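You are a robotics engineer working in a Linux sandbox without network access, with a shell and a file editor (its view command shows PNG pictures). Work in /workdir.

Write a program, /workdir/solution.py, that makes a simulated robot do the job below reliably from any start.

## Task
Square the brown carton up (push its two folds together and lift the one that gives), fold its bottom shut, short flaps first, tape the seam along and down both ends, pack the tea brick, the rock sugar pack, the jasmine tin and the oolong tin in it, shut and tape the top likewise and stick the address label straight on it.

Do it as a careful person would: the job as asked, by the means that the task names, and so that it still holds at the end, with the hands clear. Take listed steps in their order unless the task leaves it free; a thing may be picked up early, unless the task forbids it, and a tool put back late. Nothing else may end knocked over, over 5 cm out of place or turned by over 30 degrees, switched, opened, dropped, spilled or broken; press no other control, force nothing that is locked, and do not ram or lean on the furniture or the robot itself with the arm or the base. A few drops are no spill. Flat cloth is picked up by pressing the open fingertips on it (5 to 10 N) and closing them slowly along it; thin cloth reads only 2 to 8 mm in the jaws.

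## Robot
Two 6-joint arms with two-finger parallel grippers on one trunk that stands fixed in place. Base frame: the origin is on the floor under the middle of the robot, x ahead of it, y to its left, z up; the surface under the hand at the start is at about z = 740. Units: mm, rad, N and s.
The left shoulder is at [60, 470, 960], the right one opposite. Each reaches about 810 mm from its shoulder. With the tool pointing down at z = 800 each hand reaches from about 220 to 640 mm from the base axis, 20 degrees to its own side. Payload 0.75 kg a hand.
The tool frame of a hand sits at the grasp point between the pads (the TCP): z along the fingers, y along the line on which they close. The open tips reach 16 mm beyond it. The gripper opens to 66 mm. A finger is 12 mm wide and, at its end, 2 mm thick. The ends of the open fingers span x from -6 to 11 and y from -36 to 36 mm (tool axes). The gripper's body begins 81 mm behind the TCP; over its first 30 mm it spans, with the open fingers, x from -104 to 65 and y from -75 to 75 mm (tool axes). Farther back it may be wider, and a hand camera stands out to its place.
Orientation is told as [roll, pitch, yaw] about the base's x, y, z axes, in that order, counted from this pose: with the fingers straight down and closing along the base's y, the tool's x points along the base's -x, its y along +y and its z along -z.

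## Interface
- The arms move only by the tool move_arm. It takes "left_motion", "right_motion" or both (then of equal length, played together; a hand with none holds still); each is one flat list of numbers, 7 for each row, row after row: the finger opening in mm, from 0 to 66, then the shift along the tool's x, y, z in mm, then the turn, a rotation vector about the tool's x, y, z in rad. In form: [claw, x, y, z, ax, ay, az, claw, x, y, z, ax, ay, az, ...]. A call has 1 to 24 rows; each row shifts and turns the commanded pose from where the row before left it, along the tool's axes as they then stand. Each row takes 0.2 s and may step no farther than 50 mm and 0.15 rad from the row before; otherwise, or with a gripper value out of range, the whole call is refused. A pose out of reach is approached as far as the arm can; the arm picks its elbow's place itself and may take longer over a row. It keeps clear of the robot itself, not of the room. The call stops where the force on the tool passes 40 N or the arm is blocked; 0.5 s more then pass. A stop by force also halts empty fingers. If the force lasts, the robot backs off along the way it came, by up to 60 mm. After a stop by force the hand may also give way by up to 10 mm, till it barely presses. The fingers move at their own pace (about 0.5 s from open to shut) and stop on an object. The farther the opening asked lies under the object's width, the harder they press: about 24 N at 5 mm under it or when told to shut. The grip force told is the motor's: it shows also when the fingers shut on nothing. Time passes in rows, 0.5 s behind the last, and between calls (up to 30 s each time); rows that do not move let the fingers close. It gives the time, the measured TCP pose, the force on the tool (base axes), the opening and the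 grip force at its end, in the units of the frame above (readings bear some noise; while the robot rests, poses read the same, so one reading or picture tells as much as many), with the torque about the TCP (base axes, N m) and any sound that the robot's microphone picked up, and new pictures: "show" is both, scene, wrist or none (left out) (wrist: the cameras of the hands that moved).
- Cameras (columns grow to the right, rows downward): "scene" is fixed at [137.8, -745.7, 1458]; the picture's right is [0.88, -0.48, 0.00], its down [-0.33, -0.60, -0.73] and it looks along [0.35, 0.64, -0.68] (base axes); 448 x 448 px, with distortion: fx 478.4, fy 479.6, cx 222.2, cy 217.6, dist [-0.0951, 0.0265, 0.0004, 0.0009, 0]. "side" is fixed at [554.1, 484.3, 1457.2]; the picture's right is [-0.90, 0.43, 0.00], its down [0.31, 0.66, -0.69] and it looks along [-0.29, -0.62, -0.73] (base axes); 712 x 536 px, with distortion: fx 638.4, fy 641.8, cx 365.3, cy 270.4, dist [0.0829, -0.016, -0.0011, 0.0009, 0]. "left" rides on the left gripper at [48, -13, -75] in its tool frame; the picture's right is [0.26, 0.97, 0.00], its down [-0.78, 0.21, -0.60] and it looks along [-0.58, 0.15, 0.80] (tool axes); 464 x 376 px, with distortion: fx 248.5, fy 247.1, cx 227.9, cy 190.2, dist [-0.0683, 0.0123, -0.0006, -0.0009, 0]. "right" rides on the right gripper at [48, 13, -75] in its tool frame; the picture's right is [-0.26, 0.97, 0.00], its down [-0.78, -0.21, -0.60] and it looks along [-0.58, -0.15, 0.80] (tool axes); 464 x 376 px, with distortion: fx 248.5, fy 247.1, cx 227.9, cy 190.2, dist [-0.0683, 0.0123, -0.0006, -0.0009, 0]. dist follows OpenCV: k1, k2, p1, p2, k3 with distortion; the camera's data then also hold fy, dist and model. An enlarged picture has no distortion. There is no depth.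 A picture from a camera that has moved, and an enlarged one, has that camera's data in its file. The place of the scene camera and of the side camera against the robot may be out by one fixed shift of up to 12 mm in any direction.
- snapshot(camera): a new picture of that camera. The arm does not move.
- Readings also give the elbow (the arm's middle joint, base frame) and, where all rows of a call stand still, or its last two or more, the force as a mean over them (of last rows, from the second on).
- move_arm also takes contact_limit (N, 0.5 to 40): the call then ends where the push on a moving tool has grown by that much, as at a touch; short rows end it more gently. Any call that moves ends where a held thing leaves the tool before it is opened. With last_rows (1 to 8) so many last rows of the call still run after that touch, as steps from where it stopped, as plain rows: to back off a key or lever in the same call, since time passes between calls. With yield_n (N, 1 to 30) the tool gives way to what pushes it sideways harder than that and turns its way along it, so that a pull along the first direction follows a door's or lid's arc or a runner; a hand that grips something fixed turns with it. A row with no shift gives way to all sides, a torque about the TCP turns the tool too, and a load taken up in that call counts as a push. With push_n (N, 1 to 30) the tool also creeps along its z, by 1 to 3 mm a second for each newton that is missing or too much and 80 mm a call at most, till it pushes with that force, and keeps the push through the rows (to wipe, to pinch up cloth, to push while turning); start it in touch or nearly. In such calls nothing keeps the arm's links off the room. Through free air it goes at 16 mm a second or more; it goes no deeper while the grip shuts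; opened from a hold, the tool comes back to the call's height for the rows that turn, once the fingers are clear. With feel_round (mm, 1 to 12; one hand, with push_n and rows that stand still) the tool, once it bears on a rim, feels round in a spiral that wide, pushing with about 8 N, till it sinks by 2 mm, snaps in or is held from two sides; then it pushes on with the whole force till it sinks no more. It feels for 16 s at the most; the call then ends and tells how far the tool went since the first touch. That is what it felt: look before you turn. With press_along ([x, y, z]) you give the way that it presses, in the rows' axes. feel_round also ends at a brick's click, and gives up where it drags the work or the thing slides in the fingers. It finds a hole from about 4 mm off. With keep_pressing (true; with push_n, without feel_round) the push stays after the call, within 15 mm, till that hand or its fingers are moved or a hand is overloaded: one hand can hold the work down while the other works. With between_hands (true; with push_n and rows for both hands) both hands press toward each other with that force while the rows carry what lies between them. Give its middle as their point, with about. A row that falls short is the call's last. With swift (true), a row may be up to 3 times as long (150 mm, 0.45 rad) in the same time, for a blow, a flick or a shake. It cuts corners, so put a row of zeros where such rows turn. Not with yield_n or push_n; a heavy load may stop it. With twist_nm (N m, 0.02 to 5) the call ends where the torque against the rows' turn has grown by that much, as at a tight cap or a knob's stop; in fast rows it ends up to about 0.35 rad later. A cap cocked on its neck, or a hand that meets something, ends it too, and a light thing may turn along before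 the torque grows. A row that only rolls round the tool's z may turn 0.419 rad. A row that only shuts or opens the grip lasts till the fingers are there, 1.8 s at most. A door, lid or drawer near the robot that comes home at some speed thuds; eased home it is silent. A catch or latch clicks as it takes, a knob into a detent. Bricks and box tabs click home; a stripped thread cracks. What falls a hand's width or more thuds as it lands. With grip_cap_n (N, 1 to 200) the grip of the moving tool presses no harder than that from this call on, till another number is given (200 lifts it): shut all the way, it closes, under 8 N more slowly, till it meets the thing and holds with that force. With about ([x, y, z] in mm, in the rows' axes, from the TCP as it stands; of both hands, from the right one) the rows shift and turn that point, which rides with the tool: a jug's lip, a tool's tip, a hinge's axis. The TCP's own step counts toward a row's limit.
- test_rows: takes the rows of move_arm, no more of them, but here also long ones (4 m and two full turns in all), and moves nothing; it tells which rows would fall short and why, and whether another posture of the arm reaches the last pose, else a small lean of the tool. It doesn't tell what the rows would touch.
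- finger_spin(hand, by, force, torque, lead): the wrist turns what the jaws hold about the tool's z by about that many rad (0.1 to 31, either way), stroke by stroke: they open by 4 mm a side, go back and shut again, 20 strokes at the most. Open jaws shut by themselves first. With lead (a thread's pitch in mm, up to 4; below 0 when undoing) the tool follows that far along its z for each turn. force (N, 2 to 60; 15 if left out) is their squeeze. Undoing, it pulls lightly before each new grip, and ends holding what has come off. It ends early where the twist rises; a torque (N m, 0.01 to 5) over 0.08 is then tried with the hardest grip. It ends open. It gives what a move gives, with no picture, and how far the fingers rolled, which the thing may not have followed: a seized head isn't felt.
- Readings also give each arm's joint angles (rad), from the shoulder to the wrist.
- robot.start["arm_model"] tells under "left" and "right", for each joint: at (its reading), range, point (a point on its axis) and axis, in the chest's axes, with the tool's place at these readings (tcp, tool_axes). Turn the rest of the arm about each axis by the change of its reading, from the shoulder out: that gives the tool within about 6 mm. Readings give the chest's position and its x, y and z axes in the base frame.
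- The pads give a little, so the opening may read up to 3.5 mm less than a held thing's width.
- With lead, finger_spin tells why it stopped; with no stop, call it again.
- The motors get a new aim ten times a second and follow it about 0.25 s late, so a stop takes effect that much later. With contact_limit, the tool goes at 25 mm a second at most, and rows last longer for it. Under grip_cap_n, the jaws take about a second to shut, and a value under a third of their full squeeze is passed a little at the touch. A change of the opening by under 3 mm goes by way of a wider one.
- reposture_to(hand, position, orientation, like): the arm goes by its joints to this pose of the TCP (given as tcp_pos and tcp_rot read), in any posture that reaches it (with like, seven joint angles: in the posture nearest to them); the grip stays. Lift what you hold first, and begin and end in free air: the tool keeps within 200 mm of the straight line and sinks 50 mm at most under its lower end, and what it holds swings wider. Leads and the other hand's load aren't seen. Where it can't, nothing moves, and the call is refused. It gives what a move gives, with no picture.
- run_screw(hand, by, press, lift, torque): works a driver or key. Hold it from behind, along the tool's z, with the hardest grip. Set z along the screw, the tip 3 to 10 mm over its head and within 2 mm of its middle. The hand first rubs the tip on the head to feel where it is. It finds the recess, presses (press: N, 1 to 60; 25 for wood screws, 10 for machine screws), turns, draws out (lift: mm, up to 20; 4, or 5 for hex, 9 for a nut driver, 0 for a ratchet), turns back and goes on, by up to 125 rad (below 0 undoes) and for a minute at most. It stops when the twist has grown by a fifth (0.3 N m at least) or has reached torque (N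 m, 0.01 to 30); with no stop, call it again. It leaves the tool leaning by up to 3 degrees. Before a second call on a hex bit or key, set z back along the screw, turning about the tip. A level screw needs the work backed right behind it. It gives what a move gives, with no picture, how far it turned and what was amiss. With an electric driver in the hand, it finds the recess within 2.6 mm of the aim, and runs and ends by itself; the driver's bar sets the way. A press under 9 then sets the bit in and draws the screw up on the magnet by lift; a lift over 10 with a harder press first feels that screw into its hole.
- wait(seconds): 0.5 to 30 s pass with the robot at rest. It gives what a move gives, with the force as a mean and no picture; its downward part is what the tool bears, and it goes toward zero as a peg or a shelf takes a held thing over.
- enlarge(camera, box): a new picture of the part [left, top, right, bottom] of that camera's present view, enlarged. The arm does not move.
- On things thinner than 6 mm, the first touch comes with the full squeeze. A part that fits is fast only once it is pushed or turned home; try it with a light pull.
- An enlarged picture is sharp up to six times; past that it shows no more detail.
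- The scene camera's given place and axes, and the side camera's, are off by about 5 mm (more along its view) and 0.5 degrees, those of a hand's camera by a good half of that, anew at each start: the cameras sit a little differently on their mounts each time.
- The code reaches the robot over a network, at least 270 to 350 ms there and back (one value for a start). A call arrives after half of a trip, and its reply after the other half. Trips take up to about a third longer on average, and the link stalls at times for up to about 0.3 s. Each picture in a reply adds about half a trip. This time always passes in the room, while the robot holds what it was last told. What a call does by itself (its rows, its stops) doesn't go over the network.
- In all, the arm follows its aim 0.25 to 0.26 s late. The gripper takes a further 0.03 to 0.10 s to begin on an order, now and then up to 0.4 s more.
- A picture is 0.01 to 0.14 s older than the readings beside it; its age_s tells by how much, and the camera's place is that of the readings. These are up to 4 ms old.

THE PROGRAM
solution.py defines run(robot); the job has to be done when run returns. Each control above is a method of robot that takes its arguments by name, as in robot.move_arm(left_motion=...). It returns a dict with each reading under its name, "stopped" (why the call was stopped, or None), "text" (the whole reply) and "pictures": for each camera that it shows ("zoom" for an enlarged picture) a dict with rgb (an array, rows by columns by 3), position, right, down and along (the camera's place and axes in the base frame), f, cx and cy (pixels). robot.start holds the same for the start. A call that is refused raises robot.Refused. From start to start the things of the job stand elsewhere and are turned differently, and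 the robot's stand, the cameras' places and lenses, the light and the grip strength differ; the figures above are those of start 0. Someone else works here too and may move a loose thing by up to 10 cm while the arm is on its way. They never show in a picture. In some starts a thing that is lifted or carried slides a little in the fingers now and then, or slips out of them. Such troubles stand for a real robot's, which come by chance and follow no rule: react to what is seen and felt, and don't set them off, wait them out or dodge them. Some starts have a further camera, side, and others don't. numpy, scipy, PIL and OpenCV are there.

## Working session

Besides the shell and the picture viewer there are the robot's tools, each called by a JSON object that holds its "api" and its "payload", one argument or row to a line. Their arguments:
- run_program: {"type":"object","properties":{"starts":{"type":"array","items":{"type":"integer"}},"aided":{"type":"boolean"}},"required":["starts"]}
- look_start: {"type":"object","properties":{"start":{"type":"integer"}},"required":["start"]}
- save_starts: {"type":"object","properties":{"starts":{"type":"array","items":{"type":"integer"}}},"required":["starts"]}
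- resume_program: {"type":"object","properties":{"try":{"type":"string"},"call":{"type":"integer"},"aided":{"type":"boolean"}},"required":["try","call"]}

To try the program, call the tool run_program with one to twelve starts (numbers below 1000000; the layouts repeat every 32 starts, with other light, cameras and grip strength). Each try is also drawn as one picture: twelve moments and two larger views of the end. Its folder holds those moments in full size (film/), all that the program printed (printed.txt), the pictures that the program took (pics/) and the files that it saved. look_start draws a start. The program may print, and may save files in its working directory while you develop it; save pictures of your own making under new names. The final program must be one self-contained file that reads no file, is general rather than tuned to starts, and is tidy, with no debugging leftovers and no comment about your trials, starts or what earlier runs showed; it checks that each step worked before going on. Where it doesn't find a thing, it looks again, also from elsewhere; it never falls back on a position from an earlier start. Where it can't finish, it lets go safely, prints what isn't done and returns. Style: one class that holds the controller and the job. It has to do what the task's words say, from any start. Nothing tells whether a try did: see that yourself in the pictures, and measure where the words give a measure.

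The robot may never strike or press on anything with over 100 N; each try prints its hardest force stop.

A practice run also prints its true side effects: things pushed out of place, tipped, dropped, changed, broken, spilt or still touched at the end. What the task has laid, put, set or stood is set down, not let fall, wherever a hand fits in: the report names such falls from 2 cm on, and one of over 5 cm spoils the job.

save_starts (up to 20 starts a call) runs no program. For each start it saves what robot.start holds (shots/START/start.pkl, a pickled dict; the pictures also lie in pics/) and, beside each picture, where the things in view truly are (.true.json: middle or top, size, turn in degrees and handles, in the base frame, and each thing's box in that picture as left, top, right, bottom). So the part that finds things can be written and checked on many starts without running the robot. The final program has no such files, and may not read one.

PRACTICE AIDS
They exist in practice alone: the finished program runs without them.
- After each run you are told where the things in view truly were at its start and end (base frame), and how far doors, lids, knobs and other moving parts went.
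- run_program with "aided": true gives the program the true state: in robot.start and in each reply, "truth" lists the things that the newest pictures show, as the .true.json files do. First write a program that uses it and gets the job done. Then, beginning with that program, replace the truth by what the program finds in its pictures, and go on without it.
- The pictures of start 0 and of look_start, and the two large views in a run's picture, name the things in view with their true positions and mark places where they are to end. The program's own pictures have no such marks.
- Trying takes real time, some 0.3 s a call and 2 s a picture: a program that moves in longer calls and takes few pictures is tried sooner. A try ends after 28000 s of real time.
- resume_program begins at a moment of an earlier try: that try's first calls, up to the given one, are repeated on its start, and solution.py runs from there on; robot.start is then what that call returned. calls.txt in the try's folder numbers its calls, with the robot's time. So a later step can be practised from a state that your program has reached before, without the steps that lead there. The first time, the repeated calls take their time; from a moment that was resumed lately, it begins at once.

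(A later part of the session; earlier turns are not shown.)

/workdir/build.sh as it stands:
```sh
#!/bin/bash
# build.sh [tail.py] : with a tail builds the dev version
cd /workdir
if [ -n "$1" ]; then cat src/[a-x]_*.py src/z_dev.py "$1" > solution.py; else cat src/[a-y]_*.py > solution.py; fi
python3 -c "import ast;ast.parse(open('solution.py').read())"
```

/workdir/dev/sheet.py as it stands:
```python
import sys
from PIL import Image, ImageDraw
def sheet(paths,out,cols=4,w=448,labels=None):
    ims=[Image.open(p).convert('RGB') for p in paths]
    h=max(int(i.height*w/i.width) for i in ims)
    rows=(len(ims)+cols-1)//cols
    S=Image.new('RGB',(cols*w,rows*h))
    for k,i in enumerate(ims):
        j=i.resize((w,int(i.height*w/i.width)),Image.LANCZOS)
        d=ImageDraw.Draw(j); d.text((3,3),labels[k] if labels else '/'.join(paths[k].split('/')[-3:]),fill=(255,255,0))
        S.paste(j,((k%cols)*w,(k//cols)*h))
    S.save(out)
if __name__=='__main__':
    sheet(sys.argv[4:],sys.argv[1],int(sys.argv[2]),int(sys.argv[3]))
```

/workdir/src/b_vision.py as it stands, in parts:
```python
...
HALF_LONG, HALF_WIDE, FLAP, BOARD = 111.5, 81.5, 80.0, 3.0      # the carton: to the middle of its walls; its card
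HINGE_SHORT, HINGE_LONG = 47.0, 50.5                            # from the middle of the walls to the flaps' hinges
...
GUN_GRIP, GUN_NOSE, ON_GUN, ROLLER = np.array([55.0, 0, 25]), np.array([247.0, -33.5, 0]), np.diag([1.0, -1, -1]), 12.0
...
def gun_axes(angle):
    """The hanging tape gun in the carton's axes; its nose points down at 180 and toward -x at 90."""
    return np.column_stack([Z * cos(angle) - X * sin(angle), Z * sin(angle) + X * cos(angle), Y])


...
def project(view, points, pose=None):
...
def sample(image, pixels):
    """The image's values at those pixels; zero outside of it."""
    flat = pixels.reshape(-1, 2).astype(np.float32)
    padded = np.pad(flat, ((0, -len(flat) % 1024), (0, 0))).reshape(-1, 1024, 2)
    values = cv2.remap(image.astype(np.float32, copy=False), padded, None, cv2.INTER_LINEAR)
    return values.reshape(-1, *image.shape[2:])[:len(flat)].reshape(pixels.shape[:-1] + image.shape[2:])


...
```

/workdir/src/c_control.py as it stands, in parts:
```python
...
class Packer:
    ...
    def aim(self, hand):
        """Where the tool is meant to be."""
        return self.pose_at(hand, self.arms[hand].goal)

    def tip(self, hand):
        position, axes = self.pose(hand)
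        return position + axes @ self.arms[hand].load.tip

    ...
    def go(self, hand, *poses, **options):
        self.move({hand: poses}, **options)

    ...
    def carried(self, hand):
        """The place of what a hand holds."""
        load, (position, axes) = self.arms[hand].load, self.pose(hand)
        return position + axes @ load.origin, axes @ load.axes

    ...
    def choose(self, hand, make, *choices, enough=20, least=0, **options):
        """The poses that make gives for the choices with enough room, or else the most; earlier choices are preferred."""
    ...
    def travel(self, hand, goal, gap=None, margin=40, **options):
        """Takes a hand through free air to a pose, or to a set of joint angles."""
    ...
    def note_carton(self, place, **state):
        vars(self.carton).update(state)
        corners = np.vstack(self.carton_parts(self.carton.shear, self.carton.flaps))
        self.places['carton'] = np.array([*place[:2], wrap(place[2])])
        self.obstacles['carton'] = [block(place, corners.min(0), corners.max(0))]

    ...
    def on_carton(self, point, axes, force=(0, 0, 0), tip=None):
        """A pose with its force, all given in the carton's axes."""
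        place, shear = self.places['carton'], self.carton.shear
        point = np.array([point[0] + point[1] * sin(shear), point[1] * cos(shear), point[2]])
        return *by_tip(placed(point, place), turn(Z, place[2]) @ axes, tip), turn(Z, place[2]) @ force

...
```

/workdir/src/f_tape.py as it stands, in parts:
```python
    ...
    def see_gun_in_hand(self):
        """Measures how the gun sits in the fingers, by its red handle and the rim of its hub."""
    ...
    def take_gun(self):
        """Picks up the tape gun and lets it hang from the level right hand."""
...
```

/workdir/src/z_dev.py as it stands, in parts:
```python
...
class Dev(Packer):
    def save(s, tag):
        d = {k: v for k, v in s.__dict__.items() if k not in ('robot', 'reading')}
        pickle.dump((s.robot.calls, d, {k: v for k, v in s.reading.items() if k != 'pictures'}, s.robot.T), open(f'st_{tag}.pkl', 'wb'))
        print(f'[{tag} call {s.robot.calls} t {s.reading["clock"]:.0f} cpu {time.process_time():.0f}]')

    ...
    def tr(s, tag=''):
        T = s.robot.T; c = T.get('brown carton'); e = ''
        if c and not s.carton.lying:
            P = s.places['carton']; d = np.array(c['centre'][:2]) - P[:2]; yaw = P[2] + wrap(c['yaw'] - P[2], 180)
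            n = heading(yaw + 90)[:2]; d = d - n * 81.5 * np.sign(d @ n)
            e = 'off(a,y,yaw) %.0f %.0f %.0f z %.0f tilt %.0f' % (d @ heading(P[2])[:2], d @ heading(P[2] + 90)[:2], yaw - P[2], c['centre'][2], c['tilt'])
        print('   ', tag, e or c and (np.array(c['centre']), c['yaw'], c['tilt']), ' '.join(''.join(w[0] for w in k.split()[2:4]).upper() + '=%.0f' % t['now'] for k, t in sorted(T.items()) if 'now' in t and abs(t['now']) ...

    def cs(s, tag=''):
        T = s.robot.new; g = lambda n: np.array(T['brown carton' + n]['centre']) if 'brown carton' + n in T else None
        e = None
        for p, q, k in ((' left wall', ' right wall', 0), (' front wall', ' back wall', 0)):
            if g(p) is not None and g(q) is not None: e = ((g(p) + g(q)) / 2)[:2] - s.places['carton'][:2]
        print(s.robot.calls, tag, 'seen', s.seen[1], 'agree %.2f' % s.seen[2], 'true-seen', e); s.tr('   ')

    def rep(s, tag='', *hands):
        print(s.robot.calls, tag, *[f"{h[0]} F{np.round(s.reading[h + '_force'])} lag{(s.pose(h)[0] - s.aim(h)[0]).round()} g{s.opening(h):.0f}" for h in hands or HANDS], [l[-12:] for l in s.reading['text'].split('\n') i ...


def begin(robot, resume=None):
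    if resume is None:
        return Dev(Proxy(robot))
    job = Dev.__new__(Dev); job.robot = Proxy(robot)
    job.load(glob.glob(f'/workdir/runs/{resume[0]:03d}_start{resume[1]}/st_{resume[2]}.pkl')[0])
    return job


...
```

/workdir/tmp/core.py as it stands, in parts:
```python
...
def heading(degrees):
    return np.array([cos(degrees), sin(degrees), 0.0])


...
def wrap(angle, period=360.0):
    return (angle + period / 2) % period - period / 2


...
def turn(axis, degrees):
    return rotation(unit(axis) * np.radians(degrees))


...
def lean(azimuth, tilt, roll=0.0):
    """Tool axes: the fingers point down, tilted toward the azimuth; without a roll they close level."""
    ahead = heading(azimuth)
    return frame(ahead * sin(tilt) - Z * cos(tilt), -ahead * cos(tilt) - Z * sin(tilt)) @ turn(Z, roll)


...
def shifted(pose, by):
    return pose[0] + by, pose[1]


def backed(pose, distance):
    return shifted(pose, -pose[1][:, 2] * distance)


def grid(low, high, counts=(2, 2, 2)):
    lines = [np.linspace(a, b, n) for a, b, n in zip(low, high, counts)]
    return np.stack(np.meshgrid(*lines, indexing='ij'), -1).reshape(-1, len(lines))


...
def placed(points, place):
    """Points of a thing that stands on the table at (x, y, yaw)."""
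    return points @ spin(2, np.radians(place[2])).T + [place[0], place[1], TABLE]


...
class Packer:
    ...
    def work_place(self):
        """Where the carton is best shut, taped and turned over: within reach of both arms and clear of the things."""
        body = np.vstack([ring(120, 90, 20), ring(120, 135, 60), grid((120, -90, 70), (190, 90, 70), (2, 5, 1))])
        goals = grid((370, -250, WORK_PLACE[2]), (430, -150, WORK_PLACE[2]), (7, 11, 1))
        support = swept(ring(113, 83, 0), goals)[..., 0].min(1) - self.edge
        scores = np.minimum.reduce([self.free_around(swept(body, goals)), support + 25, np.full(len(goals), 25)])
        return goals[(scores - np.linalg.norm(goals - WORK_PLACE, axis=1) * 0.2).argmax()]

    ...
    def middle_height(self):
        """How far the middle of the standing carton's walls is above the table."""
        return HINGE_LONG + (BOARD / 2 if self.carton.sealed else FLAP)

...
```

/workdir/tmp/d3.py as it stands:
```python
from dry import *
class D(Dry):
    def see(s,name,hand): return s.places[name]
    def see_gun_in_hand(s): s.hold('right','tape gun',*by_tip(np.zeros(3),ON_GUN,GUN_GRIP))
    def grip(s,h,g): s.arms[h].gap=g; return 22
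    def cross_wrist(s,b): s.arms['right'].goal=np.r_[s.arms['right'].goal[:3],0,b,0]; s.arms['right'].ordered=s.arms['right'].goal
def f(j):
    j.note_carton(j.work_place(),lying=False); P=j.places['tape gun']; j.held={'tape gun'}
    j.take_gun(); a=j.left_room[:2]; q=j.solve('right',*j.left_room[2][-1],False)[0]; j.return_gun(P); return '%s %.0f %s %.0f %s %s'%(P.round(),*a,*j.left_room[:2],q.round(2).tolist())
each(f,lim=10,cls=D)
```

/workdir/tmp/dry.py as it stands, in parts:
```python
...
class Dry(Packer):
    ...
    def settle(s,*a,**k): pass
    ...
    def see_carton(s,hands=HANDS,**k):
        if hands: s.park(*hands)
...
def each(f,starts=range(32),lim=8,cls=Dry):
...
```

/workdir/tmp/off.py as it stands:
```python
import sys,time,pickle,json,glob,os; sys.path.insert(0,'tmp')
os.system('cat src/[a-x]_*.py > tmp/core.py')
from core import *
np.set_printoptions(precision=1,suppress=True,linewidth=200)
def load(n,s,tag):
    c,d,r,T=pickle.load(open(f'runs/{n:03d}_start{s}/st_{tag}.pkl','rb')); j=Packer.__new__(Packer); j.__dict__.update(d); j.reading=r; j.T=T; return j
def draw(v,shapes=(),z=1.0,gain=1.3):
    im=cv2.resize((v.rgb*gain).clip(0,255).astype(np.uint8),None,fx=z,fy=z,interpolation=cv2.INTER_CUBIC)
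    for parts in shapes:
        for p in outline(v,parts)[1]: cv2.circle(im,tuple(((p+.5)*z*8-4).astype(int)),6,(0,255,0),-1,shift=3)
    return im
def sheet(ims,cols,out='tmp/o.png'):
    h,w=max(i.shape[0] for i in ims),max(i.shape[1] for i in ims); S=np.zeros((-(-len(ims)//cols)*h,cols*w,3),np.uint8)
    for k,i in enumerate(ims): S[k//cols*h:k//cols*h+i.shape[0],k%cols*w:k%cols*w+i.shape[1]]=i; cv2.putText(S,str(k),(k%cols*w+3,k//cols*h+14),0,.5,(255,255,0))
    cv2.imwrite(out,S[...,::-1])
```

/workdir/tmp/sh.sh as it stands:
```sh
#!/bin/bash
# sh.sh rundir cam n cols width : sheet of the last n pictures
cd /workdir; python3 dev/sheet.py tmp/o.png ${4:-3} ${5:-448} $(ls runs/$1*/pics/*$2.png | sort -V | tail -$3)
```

```bash
cd /workdir; cat >> src/f_tape.py <<'E'

    def top_height(self):
        return self.middle_height() + HINGE_LONG + BOARD

    def press_flaps(self):
        """Holds both long flaps down with the open left fingers."""
        top = self.top_height()
        poses = [self.on_carton((70, 0, top + up), lean(180, 50), (0, 0, -down)) for up, down in ((80, 0), (45, 0), (20, 5), (0, 11))]
        self.travel('left', poses[0][:2], 52)
        self.settle('left', within=3)
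        self.go('left', *poses[1:], step=9)
        self.note_carton(self.places['carton'], flaps=[90] * 4)

    def rolling(self, along, up, angle, push=(0, 0), dip=0.0):
        """The pose that has the gun's roller there, measured from the middle of the carton's top, and pushes so."""
        load = self.arms['right'].load
        return self.on_carton((along, 0, self.top_height() + up), turn(X, -dip) @ gun_axes(angle) @ load.axes.T,
                              (push[0], 0, push[1]), load.tip)

    def lay_tape(self):
        """Runs the gun up one end, along the seam and down the other end, and draws it away to cut the tape."""
        end, roll = HALF_LONG + BOARD / 2, self.rolling
        self.travel('right', roll(-end - 50, -62, 192)[:2], margin=30)
        self.settle('right', within=3)
        self.see_gun_in_hand()
        self.go('right', roll(-end - 30, -62, 192))
        self.settle('right')
        for pose in (roll(-end - ROLLER, -62, 192, (3, 0)), roll(-end - ROLLER, -30, 192, (3, 0)), roll(-end - ROLLER, -2, 192, (3, 0)),
                     roll(-end - 8.5, 8.5, 188, (2.2, -2.2)), roll(-end, ROLLER, 180, (0.5, -5)), roll(-90, ROLLER, 172, (0, -7)),
                     roll(-50, ROLLER, 172, (0, -7)), roll(-10, ROLLER, 172, (0, -7))):
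            self.go('right', pose, step=8); self.gun_rep()
        self.see_gun_in_hand()
        self.robot.snapshot(camera='side')
        top = self.top_height()
        self.go('left', (*shifted(self.aim('left'), Z * 12), Z * 0), backed(shifted(self.aim('left'), Z * 30), 60), step=15)

        def plan(swing, tilt, across):
            return [self.on_carton((80, across, top + up), lean(180 - swing, tilt, 90), (0, 0, -down)) for up, down in ((35, 0), (0, 11))]

        way = self.choose('left', plan, (30, 38, 22), (55, 48, 40), (-65,), gap=0, ignore=('carton', 'right'))
        print(self.left_room[:2])
        self.travel('left', way[0][:2], 0, margin=20)
        self.settle('left', within=3)
        self.go('left', way[1], step=9)
        for pose in (roll(40, ROLLER, 165, (0, -7)), roll(80, ROLLER, 158, (0, -7)), roll(end - 3, ROLLER, 145, (0, -6)),
                     roll(end + 8.5, 8.5, 118, (-2.2, -2.5)), roll(end + ROLLER, -2, 98, (-3, 0)), roll(end + ROLLER, -35, 100, (-3, 0)),
                     roll(end + ROLLER, -66, 104, (-3, 0))):
            self.go('right', pose, step=8); self.gun_rep()
        self.see_gun_in_hand()
        self.robot.snapshot(camera='side')
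        for pose in (roll(end + 50, -60, 115), roll(end + 90, -20, 135), roll(end + 100, 60, 150)):
            self.go('right', pose, step=12); self.gun_rep()
E
cat >> src/z_dev.py <<'E'

def gun_rep(s):
    P = s.places['carton']; R = turn(Z, P[2]); f = lambda p: (p - placed(Z * s.top_height(), P)) @ R
    a = s.aim('right'); t = s.robot.new.get('red tape gun'); e = ''
    if t:
        h, c = np.array(t['handles'][0]), np.array(t['centre']); d = (c - h) @ R
        e = 'handle err %s phi %.0f' % (((h - s.carried('right')[0] - s.carried('right')[1] @ [0, 0, 29]) @ R).round(), np.degrees(np.arctan2(-d[0], d[2])) % 360 - 10.3)
    print(s.robot.calls, 'aim', f(a[0] + a[1] @ s.arms['right'].load.tip).round(), 'at', f(s.tip('right')).round(), 'F', (s.reading['right_force'] @ R).round(), e, [l[-12:] for l in s.reading['text'].split('\n') if 'heard' in l] or '', end=''); s.tr()
Dev.gun_rep = gun_rep

E
cat > tmp/run.py <<'E'

@guarded
def run(robot):
    j=begin(robot,(79,20,'shut'))
    j.note_carton(j.places['carton'],flaps=[88,88,52,52])
    j.gun_home=j.places['tape gun']
    j.take_gun(); j.save('gun')
    j.see_carton(('left',)); j.cs()
    j.press_flaps(); j.rep('pressed'); j.tr(); j.save('pressed')
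    j.lay_tape(); j.save('taped')
E
cat >> tmp/d3.py <<'E'
E
cat > tmp/d4.py <<'E'
from dry import *
exec(open('tmp/d3.py').read().split('def f(j)')[0])
D.gun_rep=lambda s:None
def f(j):
    j.note_carton(j.work_place(),lying=False,flaps=[88,88,52,52]); j.held={'tape gun'}
    j.take_gun(); j.press_flaps(); j.lay_tape()
each(f,starts=[20,0,14],lim=15,cls=D)
E
OMP_NUM_THREADS=1 python3 tmp/d4.py; ./build.sh tmp/run.py
```

```text
(np.float64(29.926907940334786), [30, 48, -65])
(np.float64(39.410332760888195), [22, 55, -65])
(np.float64(31.281433878540284), [30, 48, -65])
20  | lay_tape  arms 5
0  | lay_tape  arms 9
14  | lay_tape  arms 10
```

```bash
cd /workdir; sed -i 's/turn(X, -dip) @ gun_axes/turn(X, dip) @ gun_axes/' src/f_tape.py; ./build.sh tmp/run.py
```

```text
(no output)
```

{"api": "resume_program", "payload": {
  "try": "079_start20",
  "call": 176,
  "aided": true
}}

```text
start 20: the program ran to its end; ended at 505 s after 56 calls; force stops 0; side effects: parcel back bottom is still touched; parcel gun is still touched; picture: runs/081_start20/film.png
truly, at the start (base frame, mm): tea brick middle [459.0, 28.0, 753.0], turned 38.0 degrees; brown carton inside top [494.0, -162.0, 823.0], turned -119.0 degrees; rock sugar pack middle [338.0, 165.0, 758.0], turned -128.0 degrees; jasmine tin middle [342.0, -2.0, 760.0], turned -118.0 degrees; oolong tin middle [432.0, 221.0, 760.0], turned 81.0 degrees; address label middle [606.0, 90.0, 815.0], turned -127.0 degrees; brown carton back bottom flap middle [376.0, -279.0, 751.0], turned to 0.0 degrees (shut 90.0, open 0.0); brown carton front bottom flap middle [453.0, -140.0, 742.0], turned to 0.0 degrees (shut 90.0, open 0.0); brown carton left bottom flap middle [471.0, -115.0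, 748.0], turned to 0.0 degrees (shut 90.0, open 0.0); brown carton right bottom flap middle [364.0, -308.0, 745.0], turned to -0.0 degrees (shut 90.0, open 0.0); brown carton back wall middle [456.0, -324.0, 751.0], turned to 178.0 degrees (shut 90.0, open 0.0); brown carton left wall middle [548.0, -157.0, 748.0], turned to 2.0 degrees (shut 90.0, open 0.0); brown carton right wall middle [441.0, -350.0, 745.0], turned to 2.0 degrees (shut 90.0, open 0.0); brown carton back top flap middle [535.0, -368.0, 751.0], turned to 0.0 degrees (shut 90.0, open 0.0); brown carton front top flap middle [613.0, -228.0, 742.0], turned to 0.0 degrees (shut 90.0, open 0.0); brown carton left top flap middle [624.0, -200.0, 748.0], turned to 0.0 degrees (shut 90.0, open 0.0)
truly, at the end (base frame, mm): brown carton middle [384.0, -215.0, 871.0], turned -59.0 degrees; tea brick middle [459.0, 28.0, 753.0], turned 38.0 degrees; brown carton inside top [455.0, -172.0, 915.0], turned -59.0 degrees; rock sugar pack middle [338.0, 165.0, 758.0], turned -128.0 degrees; jasmine tin middle [342.0, -2.0, 760.0], turned -118.0 degrees; oolong tin middle [432.0, 221.0, 760.0], turned 81.0 degrees; address label middle [606.0, 90.0, 815.0], turned -127.0 degrees; brown carton left bottom flap middle [419.0, -112.0, 917.0], turned to 90.0 degrees (shut 90.0, open 0.0); brown carton left wall middle [397.0, -77.0, 870.0], turned to 89.6 degrees (shut 90.0, open 0.0); brown carton back bottom flap middle [491.0, -152.0, 920.0], turned to 90.3 degrees (shut 90.0, open 0.0); red tape gun middle [321.0, 79.0, 1090.0], turned 152.0 degrees; brown carton back wall middle [525.0, -131.0, 869.0], turned to 90.4 degrees (shut 90.0, open 0.0); brown carton front bottom flap middle [420.0, -193.0, 921.0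], turned to 90.1 degrees (shut 90.0, open 0.0); brown carton left top flap middle [397.0, -78.0, 783.0], turned to 1.3 degrees (shut 90.0, open 0.0); brown carton right bottom flap middle [492.0, -233.0, 917.0], turned to 90.0 degrees (shut 90.0, open 0.0); brown carton back top flap middle [515.0, -137.0, 779.0], turned to 14.6 degrees (shut 90.0, open 0.0)
truly, parts that move: brown carton back bottom flap turns from 90 (shut) to 0 (open) degrees: 0 at the start, 0 to 90.3 on the way, 90.3 at the end; brown carton front bottom flap turns from 90 (shut) to 0 (open) degrees: 0 at the start, 0 to 90.3 on the way, 90.1 at the end; brown carton left bottom flap turns from 90 (shut) to 0 (open) degrees: 0 at the start, 0 to 90 on the way, 90 at the end; brown carton right bottom flap turns from 90 (shut) to 0 (open) degrees: -0 at the start, -0 to 90 on the way, 90 at the end; brown carton back wall turns from 90 (shut) to 0 (open) degrees: 178 at the start, 90.4 to 178 on the way, 90.4 at the end; brown carton left wall turns from 90 (shut) to 0 (open) degrees: 2 at the start, 2 to 89.6 on the way, 89.6 at the end; brown carton right wall turns from 90 (shut) to 0 (open) degrees: 2 at the start, 2 to 89.6 on the way, 89.6 at the end; brown carton back top flap turns from 90 (shut) to 0 (open) degrees: 0 at the start, 0 to 17.4 on the way, 14.6 at the end
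le err [12. -5. -7.] phi 135      off(a,y,yaw) -1 -4 -1 z 871 tilt 90 BB=90 FB=90 FT=2 LB=90 LW=90 RB=90
215 aim [-10.   0.  12.] at [-17.   7.   8.] F [-3.  3.  1.] handle err [14. -5. -7.] phi 134 ['heard: rip']     off(a,y,yaw) -1 -4 -1 z 871 tilt 90 BB=90 FB=90 FT=2 LB=90 LW=90 RB=90
   in hand [ 3.4 -4.6  6.1 -6.7] 0.51 ('true-held handle', array([-2.2,  6.9, -1.4]), 'centre', array([18.6,  0.3,  4.7]), 'tilt', 92, 82)
(np.float64(20.685261441527018), [30, 48, -65])
221 aim [40.  0. 12.] at [38.  6.  9.] F [-4.  2.  3.] handle err [-5. -6.  5.] phi 150 ['rd: rip, rip']     off(a,y,yaw) -1 -4 -1 z 871 tilt 90 BB=90 FB=90 FT=2 LB=90 LW=90 RB=90
222 aim [80.  0. 12.] at [76.  6. 11.] F [-4.  2.  3.] handle err [-5. -6.  6.] phi 144 ['heard: rip']     off(a,y,yaw) -1 -4 -1 z 871 tilt 90 BB=90 FB=90 FT=2 LB=90 LW=90 RB=90
223 aim [110.   0.  12.] at [110.  11.  -1.] F [-6.  3. -4.] handle err [-4. -7.  7.] phi 132      off(a,y,yaw) -1 -4 -1 z 871 tilt 90 BB=90 FB=90 FT=2 LB=90 LW=90 RB=90
224 aim [122.  -0.   9.] at [ 88. -11.  31.] F [-16.   6.   8.] handle err [ 3. -6.  3.] phi 100 ['heard: rip']     off(a,y,yaw) -2 -38 3 z 874 tilt 92 BB=90 BT=17 FB=90 FT=2 LB=90 LW=90 RB=90
225 aim [125.   0.  -2.] at [ 85. -19.  63.] F [-20.   9.  23.] handle err [ 1. -5. -8.] phi 72 ['heard: snap']     off(a,y,yaw) -5 -65 12 z 885 tilt 96 BB=90 BT=16 FB=90 FT=2 LB=90 LT=2 LW=90 RB=90
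226 aim [125.   0. -35.] at [ 94. -22.  47.] F [-12.   4.  30.] handle err [ -6.  -8. -16.] phi 63      off(a,y,yaw) -5 -66 13 z 885 tilt 96 BB=90 BT=16 FB=90 FT=2 LB=90 LT=2 LW=90 RB=90
227 aim [125.   0. -66.] at [102. -26.  27.] F [-11.   4.  35.] handle err [-10.  -8. -20.] phi 59      off(a,y,yaw) -6 -65 13 z 884 tilt 96 BB=90 BT=16 FB=90 FT=2 LB=90 LT=2 LW=90 RB=90
   in hand [ 12.2  -2.9 -13.4 -36.8] 0.47 ('true-held handle', array([16. ,  6.6, 12.9]), 'centre', array([ 2.8, -4.7,  0.6]), 'tilt', 109, 101)
230 aim [163.   0. -60.] at [122. -30.  22.] F [-23.   5.  25.] handle err [-16. -13.   0.] phi 91      off(a,y,yaw) -3 -67 12 z 888 tilt 97 BB=90 BT=16 FB=90 FT=2 LB=90 LT=2 LW=90 RB=90
231 aim [203.   0. -20.] at [150. -24.   9.] F [-12.   0.   3.] handle err [-16. -19. -11.] phi 105      off(a,y,yaw) -6 -59 13 z 875 tilt 92 BB=90 BT=17 FB=90 FT=2 LB=90 LT=2 LW=90 RB=90
232 aim [213.  -0.  60.] at [217.  10.  60.] F [ 1. -0. -8.] handle err [-31. -21. -20.] phi 166      off(a,y,yaw) -11 -56 14 z 871 tilt 91 BB=90 BT=15 FB=90 FT=2 LB=90 LW=90 RB=90
[taped call 232 t 505 cpu 4]
```

```bash
cd /workdir; cut -c1-175 runs/081_start20/printed.txt | head -32; ls runs/081_start20/pics | head -40; tmp/sh.sh 081 side 2 2 712
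```

```text
   in hand [-2.3 -0.2  0.6  3.6] 0.79 ('true-held handle', array([4.6, 0.9, 0.2]), 'centre', array([ 4.7,  1.4, -0.7]), 'tilt', 0, 1)
   in hand [-2.6 -0.1  0.3 -0.8] 0.52 ('true-held handle', array([6. , 1.7, 1.8]), 'centre', array([ 4.5,  0.1, -0.9]), 'tilt', 46, 45)
   in hand [-0.6 -2.3 -2.3  0.1] 0.85 ('true-held handle', array([ 6.9,  1.1, -0.1]), 'centre', array([ 9.6,  0.7, -2.5]), 'tilt', 49, 47)
   in hand [-1.2 -1.7 -1.1  0.2] 0.62 ('true-held handle', array([3.9, 2.9, 1.2]), 'centre', array([10.5,  0.9,  2.9]), 'tilt', 102, 98)
[gun call 195 t 438 cpu 2]
199  seen [ 397.1 -178.2  106.6    0.6   87.7   89.9   52.1   53.6] agree 0.67 true-seen None
        off(a,y,yaw) -1 -4 -1 z 871 tilt 90 BB=52 FB=52 FT=2 LB=88 LW=90 RB=88
202 pressed l F[ 2. -2. 16.] lag[ 0. -2.  4.] g52 r F[ 0.  0. -4.] lag[4. 3. 5.] g22 
     off(a,y,yaw) -1 -4 -1 z 871 tilt 90 BB=90 FB=90 FT=2 LB=90 LW=90 RB=90
[pressed call 202 t 449 cpu 3]
   in hand [ 0.1 -2.4 -1.   0.3] 0.62 ('true-held handle', array([4.2, 0.9, 0.8]), 'centre', array([10.1,  1.1,  0.8]), 'tilt', 94, 90)
208 aim [-125.   -0.  -62.] at [-123.    2.  -61.] F [-5. -3. -6.] handle err [-0. -5.  0.] phi 172      off(a,y,yaw) -1 -4 -1 z 871 tilt 90 BB=90 FB=90 FT=2 LB=90 LW=90 RB=90
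209 aim [-125.   -0.  -30.] at [-120.    3.  -30.] F [-4.  1. -9.] handle err [ 2. -5.  0.] phi 170      off(a,y,yaw) -1 -4 -1 z 871 tilt 90 BB=90 FB=90 FT=2 LB=90 LW=90 RB=90
210 aim [-125.   -0.   -2.] at [-119.    3.   -3.] F [-4. -1. -7.] handle err [ 1. -4.  0.] phi 171      off(a,y,yaw) -1 -4 -1 z 871 tilt 90 BB=90 FB=90 FT=2 LB=90 LW=90 RB=90
211 aim [-121.    0.    8.] at [-116.    5.    5.] F [-2.  0. -8.] handle err [ 2. -4.  0.] phi 166      off(a,y,yaw) -1 -4 -1 z 871 tilt 90 BB=90 FB=90 FT=2 LB=90 LW=90 RB=90
212 aim [-113.   -0.   12.] at [-117.    9.    3.] F [-3.  1. -6.] handle err [ 1. -4. -1.] phi 157      off(a,y,yaw) -1 -4 -1 z 871 tilt 90 BB=90 FB=90 FT=2 LB=90 LW=90 RB=90
213 aim [-90.   0.  12.] at [-106.    5.    7.] F [-6.  3. -0.] handle err [ 3. -5. -2.] phi 145 ['heard: rip']     off(a,y,yaw) -1 -4 -1 z 871 tilt 90 BB=90 FB=90 FT=2 LB=90 
214 aim [-50.  -0.  12.] at [-73.   5.   4.] F [-8.  3. -2.] handle err [12. -5. -7.] phi 135      off(a,y,yaw) -1 -4 -1 z 871 tilt 90 BB=90 FB=90 FT=2 LB=90 LW=90 RB=90
215 aim [-10.   0.  12.] at [-17.   7.   8.] F [-3.  3.  1.] handle err [14. -5. -7.] phi 134 ['heard: rip']     off(a,y,yaw) -1 -4 -1 z 871 tilt 90 BB=90 FB=90 FT=2 LB=90 LW=
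   in hand [ 3.4 -4.6  6.1 -6.7] 0.51 ('true-held handle', array([-2.2,  6.9, -1.4]), 'centre', array([18.6,  0.3,  4.7]), 'tilt', 92, 82)
(np.float64(20.685261441527018), [30, 48, -65])
221 aim [40.  0. 12.] at [38.  6.  9.] F [-4.  2.  3.] handle err [-5. -6.  5.] phi 150 ['rd: rip, rip']     off(a,y,yaw) -1 -4 -1 z 871 tilt 90 BB=90 FB=90 FT=2 LB=90 LW=90 R
222 aim [80.  0. 12.] at [76.  6. 11.] F [-4.  2.  3.] handle err [-5. -6.  6.] phi 144 ['heard: rip']     off(a,y,yaw) -1 -4 -1 z 871 tilt 90 BB=90 FB=90 FT=2 LB=90 LW=90 RB=
223 aim [110.   0.  12.] at [110.  11.  -1.] F [-6.  3. -4.] handle err [-4. -7.  7.] phi 132      off(a,y,yaw) -1 -4 -1 z 871 tilt 90 BB=90 FB=90 FT=2 LB=90 LW=90 RB=90
224 aim [122.  -0.   9.] at [ 88. -11.  31.] F [-16.   6.   8.] handle err [ 3. -6.  3.] phi 100 ['heard: rip']     off(a,y,yaw) -2 -38 3 z 874 tilt 92 BB=90 BT=17 FB=90 FT=2 
225 aim [125.   0.  -2.] at [ 85. -19.  63.] F [-20.   9.  23.] handle err [ 1. -5. -8.] phi 72 ['heard: snap']     off(a,y,yaw) -5 -65 12 z 885 tilt 96 BB=90 BT=16 FB=90 FT=2
226 aim [125.   0. -35.] at [ 94. -22.  47.] F [-12.   4.  30.] handle err [ -6.  -8. -16.] phi 63      off(a,y,yaw) -5 -66 13 z 885 tilt 96 BB=90 BT=16 FB=90 FT=2 LB=90 LT=2 
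227 aim [125.   0. -66.] at [102. -26.  27.] F [-11.   4.  35.] handle err [-10.  -8. -20.] phi 59      off(a,y,yaw) -6 -65 13 z 884 tilt 96 BB=90 BT=16 FB=90 FT=2 LB=90 LT=2 
   in hand [ 12.2  -2.9 -13.4 -36.8] 0.47 ('true-held handle', array([16. ,  6.6, 12.9]), 'centre', array([ 2.8, -4.7,  0.6]), 'tilt', 109, 101)
230 aim [163.   0. -60.] at [122. -30.  22.] F [-23.   5.  25.] handle err [-16. -13.   0.] phi 91      off(a,y,yaw) -3 -67 12 z 888 tilt 97 BB=90 BT=16 FB=90 FT=2 LB=90 LT=2 
231 aim [203.   0. -20.] at [150. -24.   9.] F [-12.   0.   3.] handle err [-16. -19. -11.] phi 105      off(a,y,yaw) -6 -59 13 z 875 tilt 92 BB=90 BT=17 FB=90 FT=2 LB=90 LT=2
232 aim [213.  -0.  60.] at [217.  10.  60.] F [ 1. -0. -8.] handle err [-31. -21. -20.] phi 166      off(a,y,yaw) -11 -56 14 z 871 tilt 91 BB=90 BT=15 FB=90 FT=2 LB=90 LW=90 
220_side.json
220_side.png
221_right.json
221_right.png
222_scene.json
222_scene.png
223_side.json
223_side.png
232_right.json
232_right.png
234_right.json
234_right.png
237_right.json
237_right.png
240_right.json
240_right.png
242_left.json
242_left.png
243_scene.json
243_scene.png
244_side.json
244_side.png
250_right.json
250_right.png
262_right.json
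262_right.png
263_side.json
263_side.png
275_right.json
275_right.png
276_side.json
276_side.png
```

View /workdir/tmp/o.png

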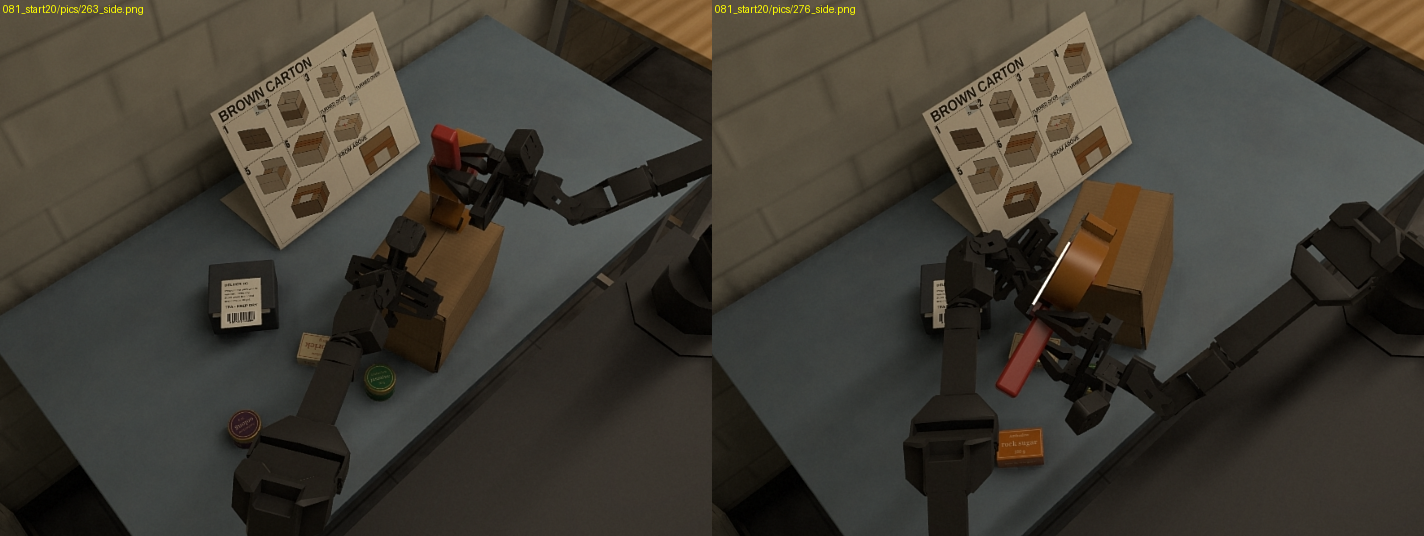

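```bash
cd /workdir; cat > tmp/g3.py <<'E'
from off import *
P,V,arm=pickle.load(open('runs/080_start20/gun.pkl','rb'))
ims=[]
for v in V[:3]:
  for h in (2,):
    G=grid((-70,-70,h),(270,100,h),(680,340,1)).reshape(680,340,3).transpose(1,0,2)[::-1]
    im=(sample(v.rgb,project(v,placed(G,P)))*1.5).clip(0,255).astype(np.uint8).copy()
    for u in range(-50,270,50): cv2.line(im,((u+70)*2,0),((u+70)*2,340),(0,255,0),1)
    for w in range(-50,100,50): cv2.line(im,(0,(100-w)*2),(680,(100-w)*2),(0,255,0),1)
    ims.append(im)
ims.append(cv2.resize(cv2.imread(sorted(glob.glob('runs/081_start20/film/*'))[-1])[...,::-1],None,fx=.76,fy=.76)[:340,:680])
sheet(ims,2)
E
python3 tmp/g3.py; ls runs/081_start20/film
```

```text
00_405s.png
01_409s.png
02_409s.png
03_435s.png
04_435s.png
05_441s.png
06_441s.png
07_466s.png
08_466s.png
09_493s.png
10_493s.png
11_505s.png
```

View /workdir/tmp/o.png

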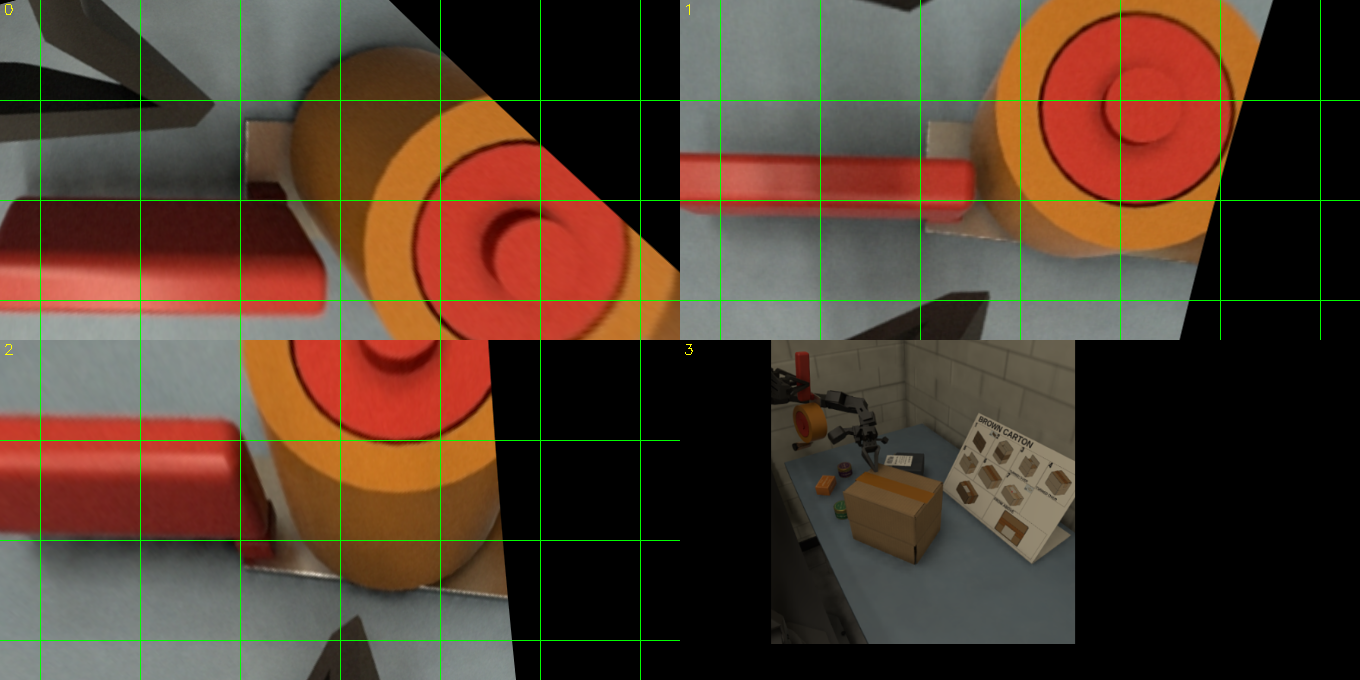

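```bash
cd /workdir; python3 - <<'E'
p='src/f_tape.py'; s=open(p).read()
i=s.index("    def lay_tape")
s=s[:i]+'''    def lay_tape(self):
        """Runs the gun up one end, along the seam and down the other end, and draws it away to cut the tape."""
        end, roll = HALF_LONG + BOARD / 2, self.rolling
        wall = end + ROLLER
        self.travel('right', roll(-wall - 40, -64, 235)[:2], margin=30)
        self.settle('right', within=3)
        self.see_gun_in_hand()
        self.go('right', roll(-wall - 18, -64, 235))
        self.settle('right')
        for pose in (roll(-wall, -64, 235, (4, 0)), roll(-wall, -35, 235, (4, 0)), roll(-wall, -4, 230, (4, 0)),
                     roll(-wall + 2, 10, 220, (3, 0)), roll(-end + 2, 15, 200, (1, 0)), roll(-end + 5, ROLLER, 188, (0, -7)),
                     roll(-60, ROLLER, 180, (0, -7)), roll(-10, ROLLER, 178, (0, -7))):
            self.go('right', pose, step=8); self.gun_rep()
        self.robot.snapshot(camera='scene')
        top = self.top_height()
        self.go('left', (*shifted(self.aim('left'), Z * 12), Z * 0), backed(shifted(self.aim('left'), Z * 30), 60), step=15)

        def plan(swing, tilt, along):
            return [self.on_carton((along, -67, top + up), lean(180 - swing, tilt, -90), (0, 0, -down)) for up, down in ((35, 0), (0, 12))]

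        way = self.choose('left', plan, (40, 33, 26), (60, 52, 68), (85, 97), gap=0, ignore=('carton', 'right'))
        print(self.left_room[:2])
        self.travel('left', way[0][:2], 0, margin=20)
        self.settle('left', within=3)
        self.go('left', way[1], step=9)
        for pose in (roll(40, ROLLER, 175, (0, -7)), roll(end - 5, ROLLER, 168, (0, -7)), roll(wall + 1, 9, 150, (0, -3)),
                     roll(wall + 3, -3, 110), roll(wall, -5, 100, (-4, 0)), roll(wall, -35, 100, (-4, 0)),
                     roll(wall, -66, 104, (-4, 0))):
            self.go('right', pose, step=8); self.gun_rep()
        self.robot.snapshot(camera='side')
        for pose in (roll(end + 50, -60, 115), roll(end + 90, -20, 135), roll(end + 100, 60, 150)):
            self.go('right', pose, step=12); self.gun_rep()
        self.see_gun_in_hand()
        self.robot.snapshot(camera='side')
'''
open(p,'w').write(s)
E
sed -i 's/% 360 - 10.3)/% 360 + 10.3)/; s/end=.._); s.tr()//' src/z_dev.py
python3 - <<'E'
p='/workdir/src/z_dev.py'; s=open(p).read()
s=s.replace("""or '', end=''); s.tr()""","""or '', s.brief())""")
s+='''
def brief(s):
    c = s.robot.new.get('brown carton')
    if not c: return ''
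    P = s.places['carton']; d = np.array(c['centre'][:2]) - P[:2]; yaw = P[2] + wrap(c['yaw'] - P[2], 180)
    n = heading(yaw + 90)[:2]; d = d - n * 81.5 * np.sign(d @ n)
    return 'box %.0f %.0f %.0f' % (d @ heading(P[2])[:2], d @ heading(P[2] + 90)[:2], yaw - P[2])
Dev.brief = brief

'''
open(p,'w').write(s)
E
cat > tmp/run.py <<'E'

@guarded
def run(robot):
    j=begin(robot,(81,20,'pressed'))
    j.lay_tape(); j.save('taped')
E
OMP_NUM_THREADS=1 python3 tmp/d4.py; ./build.sh tmp/run.py
```

```text
(np.float64(58.56075349295202), [40, 60, 85])
20  | 
0  | 
14  | 
```

{"api": "resume_program", "payload": {
  "try": "081_start20",
  "call": 202,
  "aided": true
}}

```text
start 20: the program ran to its end; ended at 507 s after 30 calls; force stops 0; side effects: parcel back bottom is still touched; parcel gun is still touched; picture: runs/082_start20/film.png
truly, at the start (base frame, mm): tea brick middle [459.0, 28.0, 753.0], turned 38.0 degrees; brown carton inside top [494.0, -162.0, 823.0], turned -119.0 degrees; rock sugar pack middle [338.0, 165.0, 758.0], turned -128.0 degrees; jasmine tin middle [342.0, -2.0, 760.0], turned -118.0 degrees; oolong tin middle [432.0, 221.0, 760.0], turned 81.0 degrees; address label middle [606.0, 90.0, 815.0], turned -127.0 degrees; brown carton back bottom flap middle [376.0, -279.0, 751.0], turned to 0.0 degrees (shut 90.0, open 0.0); brown carton front bottom flap middle [453.0, -140.0, 742.0], turned to 0.0 degrees (shut 90.0, open 0.0); brown carton left bottom flap middle [471.0, -115.0, 748.0], turned to 0.0 degrees (shut 90.0, open 0.0); brown carton right bottom flap middle [364.0, -308.0, 745.0], turned to -0.0 degrees (shut 90.0, open 0.0); brown carton back wall middle [456.0, -324.0, 751.0], turned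 to 178.0 degrees (shut 90.0, open 0.0); brown carton left wall middle [548.0, -157.0, 748.0], turned to 2.0 degrees (shut 90.0, open 0.0); brown carton right wall middle [441.0, -350.0, 745.0], turned to 2.0 degrees (shut 90.0, open 0.0); brown carton back top flap middle [535.0, -368.0, 751.0], turned to 0.0 degrees (shut 90.0, open 0.0); brown carton front top flap middle [613.0, -228.0, 742.0], turned to 0.0 degrees (shut 90.0, open 0.0); brown carton left top flap middle [624.0, -200.0, 748.0], turned to 0.0 degrees (shut 90.0, open 0.0)
truly, at the end (base frame, mm): brown carton middle [272.0, -84.0, 871.0], turned -70.0 degrees; tea brick middle [465.0, 34.0, 753.0], turned 37.0 degrees; brown carton inside top [349.0, -56.0, 916.0], turned -70.0 degrees; rock sugar pack middle [338.0, 165.0, 758.0], turned -128.0 degrees; jasmine tin middle [292.0, 119.0, 760.0], turned -128.0 degrees; address label middle [606.0, 90.0, 815.0], turned -127.0 degrees; brown carton back bottom flap middle [390.0, -48.0, 922.0], turned to 90.0 degrees (shut 90.0, open 0.0); brown carton back wall middle [428.0, -35.0, 871.0], turned to 92.4 degrees (shut 90.0, open 0.0); red tape gun middle [336.0, 42.0, 1114.0], turned -69.0 degrees; brown carton right bottom flap middle [375.0, -126.0, 918.0], turned to 89.7 degrees (shut 90.0, open 0.0); brown carton front bottom flap middle [310.0, -70.0, 922.0], turned to 89.5 degrees (shut 90.0, open 0.0); brown carton left bottom flap middle [325.0, 7.0, 918.0], turned to 89.7 degrees (shut 90.0, open 0.0); brown carton right wall middle [388.0, -164.0, 871.0], turned to 87.6 degrees (shut 90.0, open 0.0); brown carton back top flap middle [427.0, -35.0, 780.0], turned to 1.2 degrees (shut 90.0, open 0.0); brown carton left wall middle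 [312.0, 46.0, 871.0], turned to 87.6 degrees (shut 90.0, open 0.0); brown carton right top flap middle [387.0, -164.0, 784.0], turned to 0.0 degrees (shut 90.0, open 0.0)
truly, parts that move: brown carton back bottom flap turns from 90 (shut) to 0 (open) degrees: 0 at the start, 0 to 90.3 on the way, 90 at the end; brown carton front bottom flap turns from 90 (shut) to 0 (open) degrees: 0 at the start, 0 to 90.3 on the way, 89.5 at the end; brown carton left bottom flap turns from 90 (shut) to 0 (open) degrees: 0 at the start, 0 to 90 on the way, 89.7 at the end; brown carton right bottom flap turns from 90 (shut) to 0 (open) degrees: -0 at the start, -0 to 90 on the way, 89.7 at the end; brown carton back wall turns from 90 (shut) to 0 (open) degrees: 178 at the start, 90.4 to 178 on the way, 92.4 at the end; brown carton left wall turns from 90 (shut) to 0 (open) degrees: 2 at the start, 2 to 89.6 on the way, 87.6 at the end; brown carton right wall turns from 90 (shut) to 0 (open) degrees: 2 at the start, 2 to 89.6 on the way, 87.6 at the end; brown carton back top flap turns from 90 (shut) to 0 (open) degrees: 0 at the start, 0 to 1.4 on the way, 1.2 at the end
ndle err [-0. -6.  0.] phi 235  box -1 -4 -1
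209 aim [-125.    0.  -35.] at [-123.    2.  -33.] F [-6. -4. -9.] handle err [-1. -7.  1.] phi 234 ['heard: rip'] box -1 -4 -1
210 aim [-125.    0.   -4.] at [-122.    3.   -3.] F [-4.  1. -8.] handle err [-1. -7.  1.] phi 229 ['heard: rip'] box -1 -4 -1
211 aim [-123.   -0.   10.] at [-113.    3.   14.] F [-1.  1. -8.] handle err [-0. -7.  1.] phi 221  box -1 -4 -1
212 aim [-111.   -0.   15.] at [-106.    3.   14.] F [-1.  1. -6.] handle err [ 0. -6.  1.] phi 199  box -1 -4 -1
213 aim [-108.   -0.   12.] at [-123.    8.   -1.] F [-3.  0. -5.] handle err [-0. -6.  0.] phi 185 ['heard: rip'] box -1 -4 -1
214 aim [-60.   0.  12.] at [-86.   9.  -5.] F [-8.  4. -5.] handle err [11. -6. -5.] phi 164 ['heard: rip'] box -1 -4 -1
215 aim [-10.  -0.  12.] at [-48.   4.  -4.] F [-11.   3.  -4.] handle err [ 16.  -4. -11.] phi 154  box 11 -5 0
(np.float64(20.377121936369804), [40, 60, 97])
221 aim [40. -0. 12.] at [14.  5. -5.] F [-9.  3. -4.] handle err [  2.  -1. -10.] phi 168  box 126 12 3
222 aim [108.   0.  12.] at [73. -3. -0.] F [-11.   2.  -2.] handle err [ 11.  -1. -18.] phi 146  box 131 12 3
223 aim [126.   0.   9.] at [120.   3.   9.] F [-5.  2. -1.] handle err [  0.  -2. -16.] phi 140  box 131 12 3
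224 aim [128.   0.  -3.] at [121.   1.   6.] F [-7.  3. -2.] handle err [-13.  -1. -10.] phi 105  box 131 12 3
225 aim [125.   0.  -5.] at [113.  -5.   9.] F [-6.  4.  0.] handle err [-15.  -2.  -4.] phi 95  box 131 12 3
226 aim [125.   0. -35.] at [113.  -9. -10.] F [2. 0. 4.] handle err [-15.  -2. -10.] phi 89  box 131 12 3
227 aim [125.   0. -66.] at [114.  -9. -28.] F [ 5.  1. 12.] handle err [-16.  -2. -13.] phi 86  box 131 12 3
229 aim [163.   0. -60.] at [154.  -4. -35.] F [-1.  1.  1.] handle err [-13.  -2. -20.] phi 95 ['heard: snap'] box 131 12 3
230 aim [203.   0. -20.] at [198.  -1. -12.] F [-0.  1. -3.] handle err [ -7.  -3. -22.] phi 118  box 131 12 3
231 aim [213.  -0.  60.] at [211.   3.  60.] F [ 1. -1. -8.] handle err [-10.  -2. -19.] phi 149  box 131 12 3
Traceback (most recent call last):
  File "solution.py", line 1510, in run
    f(robot)
    ~^^^^^^^
  File "solution.py", line 1546, in run
    j.lay_tape(); j.save('taped')
    ~~~~~~~~~~^^
  File "solution.py", line 1441, in lay_tape
    self.see_gun_in_hand()
    ~~~~~~~~~~~~~~~~~~~~^^
  File "solution.py", line 1343, in see_gun_in_hand
    raise Trouble('the tape gun is not in the hand')
<run_path>.Trouble: the tape gun is not in the hand
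```

```bash
cd /workdir; cat runs/082_start20/printed.txt | head -12; python3 dev/sheet.py tmp/o.png 3 520 $(ls runs/082*/pics/*s[ci]*e.png | sort -V | tail -3)
```

```text
   in hand [-0.7 -1.9 -2.4  0. ] 0.89 ('true-held handle', array([5.2, 0.7, 0.5]), 'centre', array([9.7, 1.8, 0.6]), 'tilt', 92, 91)
208 aim [-125.   -0.  -64.] at [-125.    0.  -61.] F [-6. -2. -9.] handle err [-0. -6.  0.] phi 235  box -1 -4 -1
209 aim [-125.    0.  -35.] at [-123.    2.  -33.] F [-6. -4. -9.] handle err [-1. -7.  1.] phi 234 ['heard: rip'] box -1 -4 -1
210 aim [-125.    0.   -4.] at [-122.    3.   -3.] F [-4.  1. -8.] handle err [-1. -7.  1.] phi 229 ['heard: rip'] box -1 -4 -1
211 aim [-123.   -0.   10.] at [-113.    3.   14.] F [-1.  1. -8.] handle err [-0. -7.  1.] phi 221  box -1 -4 -1
212 aim [-111.   -0.   15.] at [-106.    3.   14.] F [-1.  1. -6.] handle err [ 0. -6.  1.] phi 199  box -1 -4 -1
213 aim [-108.   -0.   12.] at [-123.    8.   -1.] F [-3.  0. -5.] handle err [-0. -6.  0.] phi 185 ['heard: rip'] box -1 -4 -1
214 aim [-60.   0.  12.] at [-86.   9.  -5.] F [-8.  4. -5.] handle err [11. -6. -5.] phi 164 ['heard: rip'] box -1 -4 -1
215 aim [-10.  -0.  12.] at [-48.   4.  -4.] F [-11.   3.  -4.] handle err [ 16.  -4. -11.] phi 154  box 11 -5 0
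(np.float64(20.377121936369804), [40, 60, 97])
221 aim [40. -0. 12.] at [14.  5. -5.] F [-9.  3. -4.] handle err [  2.  -1. -10.] phi 168  box 126 12 3
222 aim [108.   0.  12.] at [73. -3. -0.] F [-11.   2.  -2.] handle err [ 11.  -1. -18.] phi 146  box 131 12 3
```

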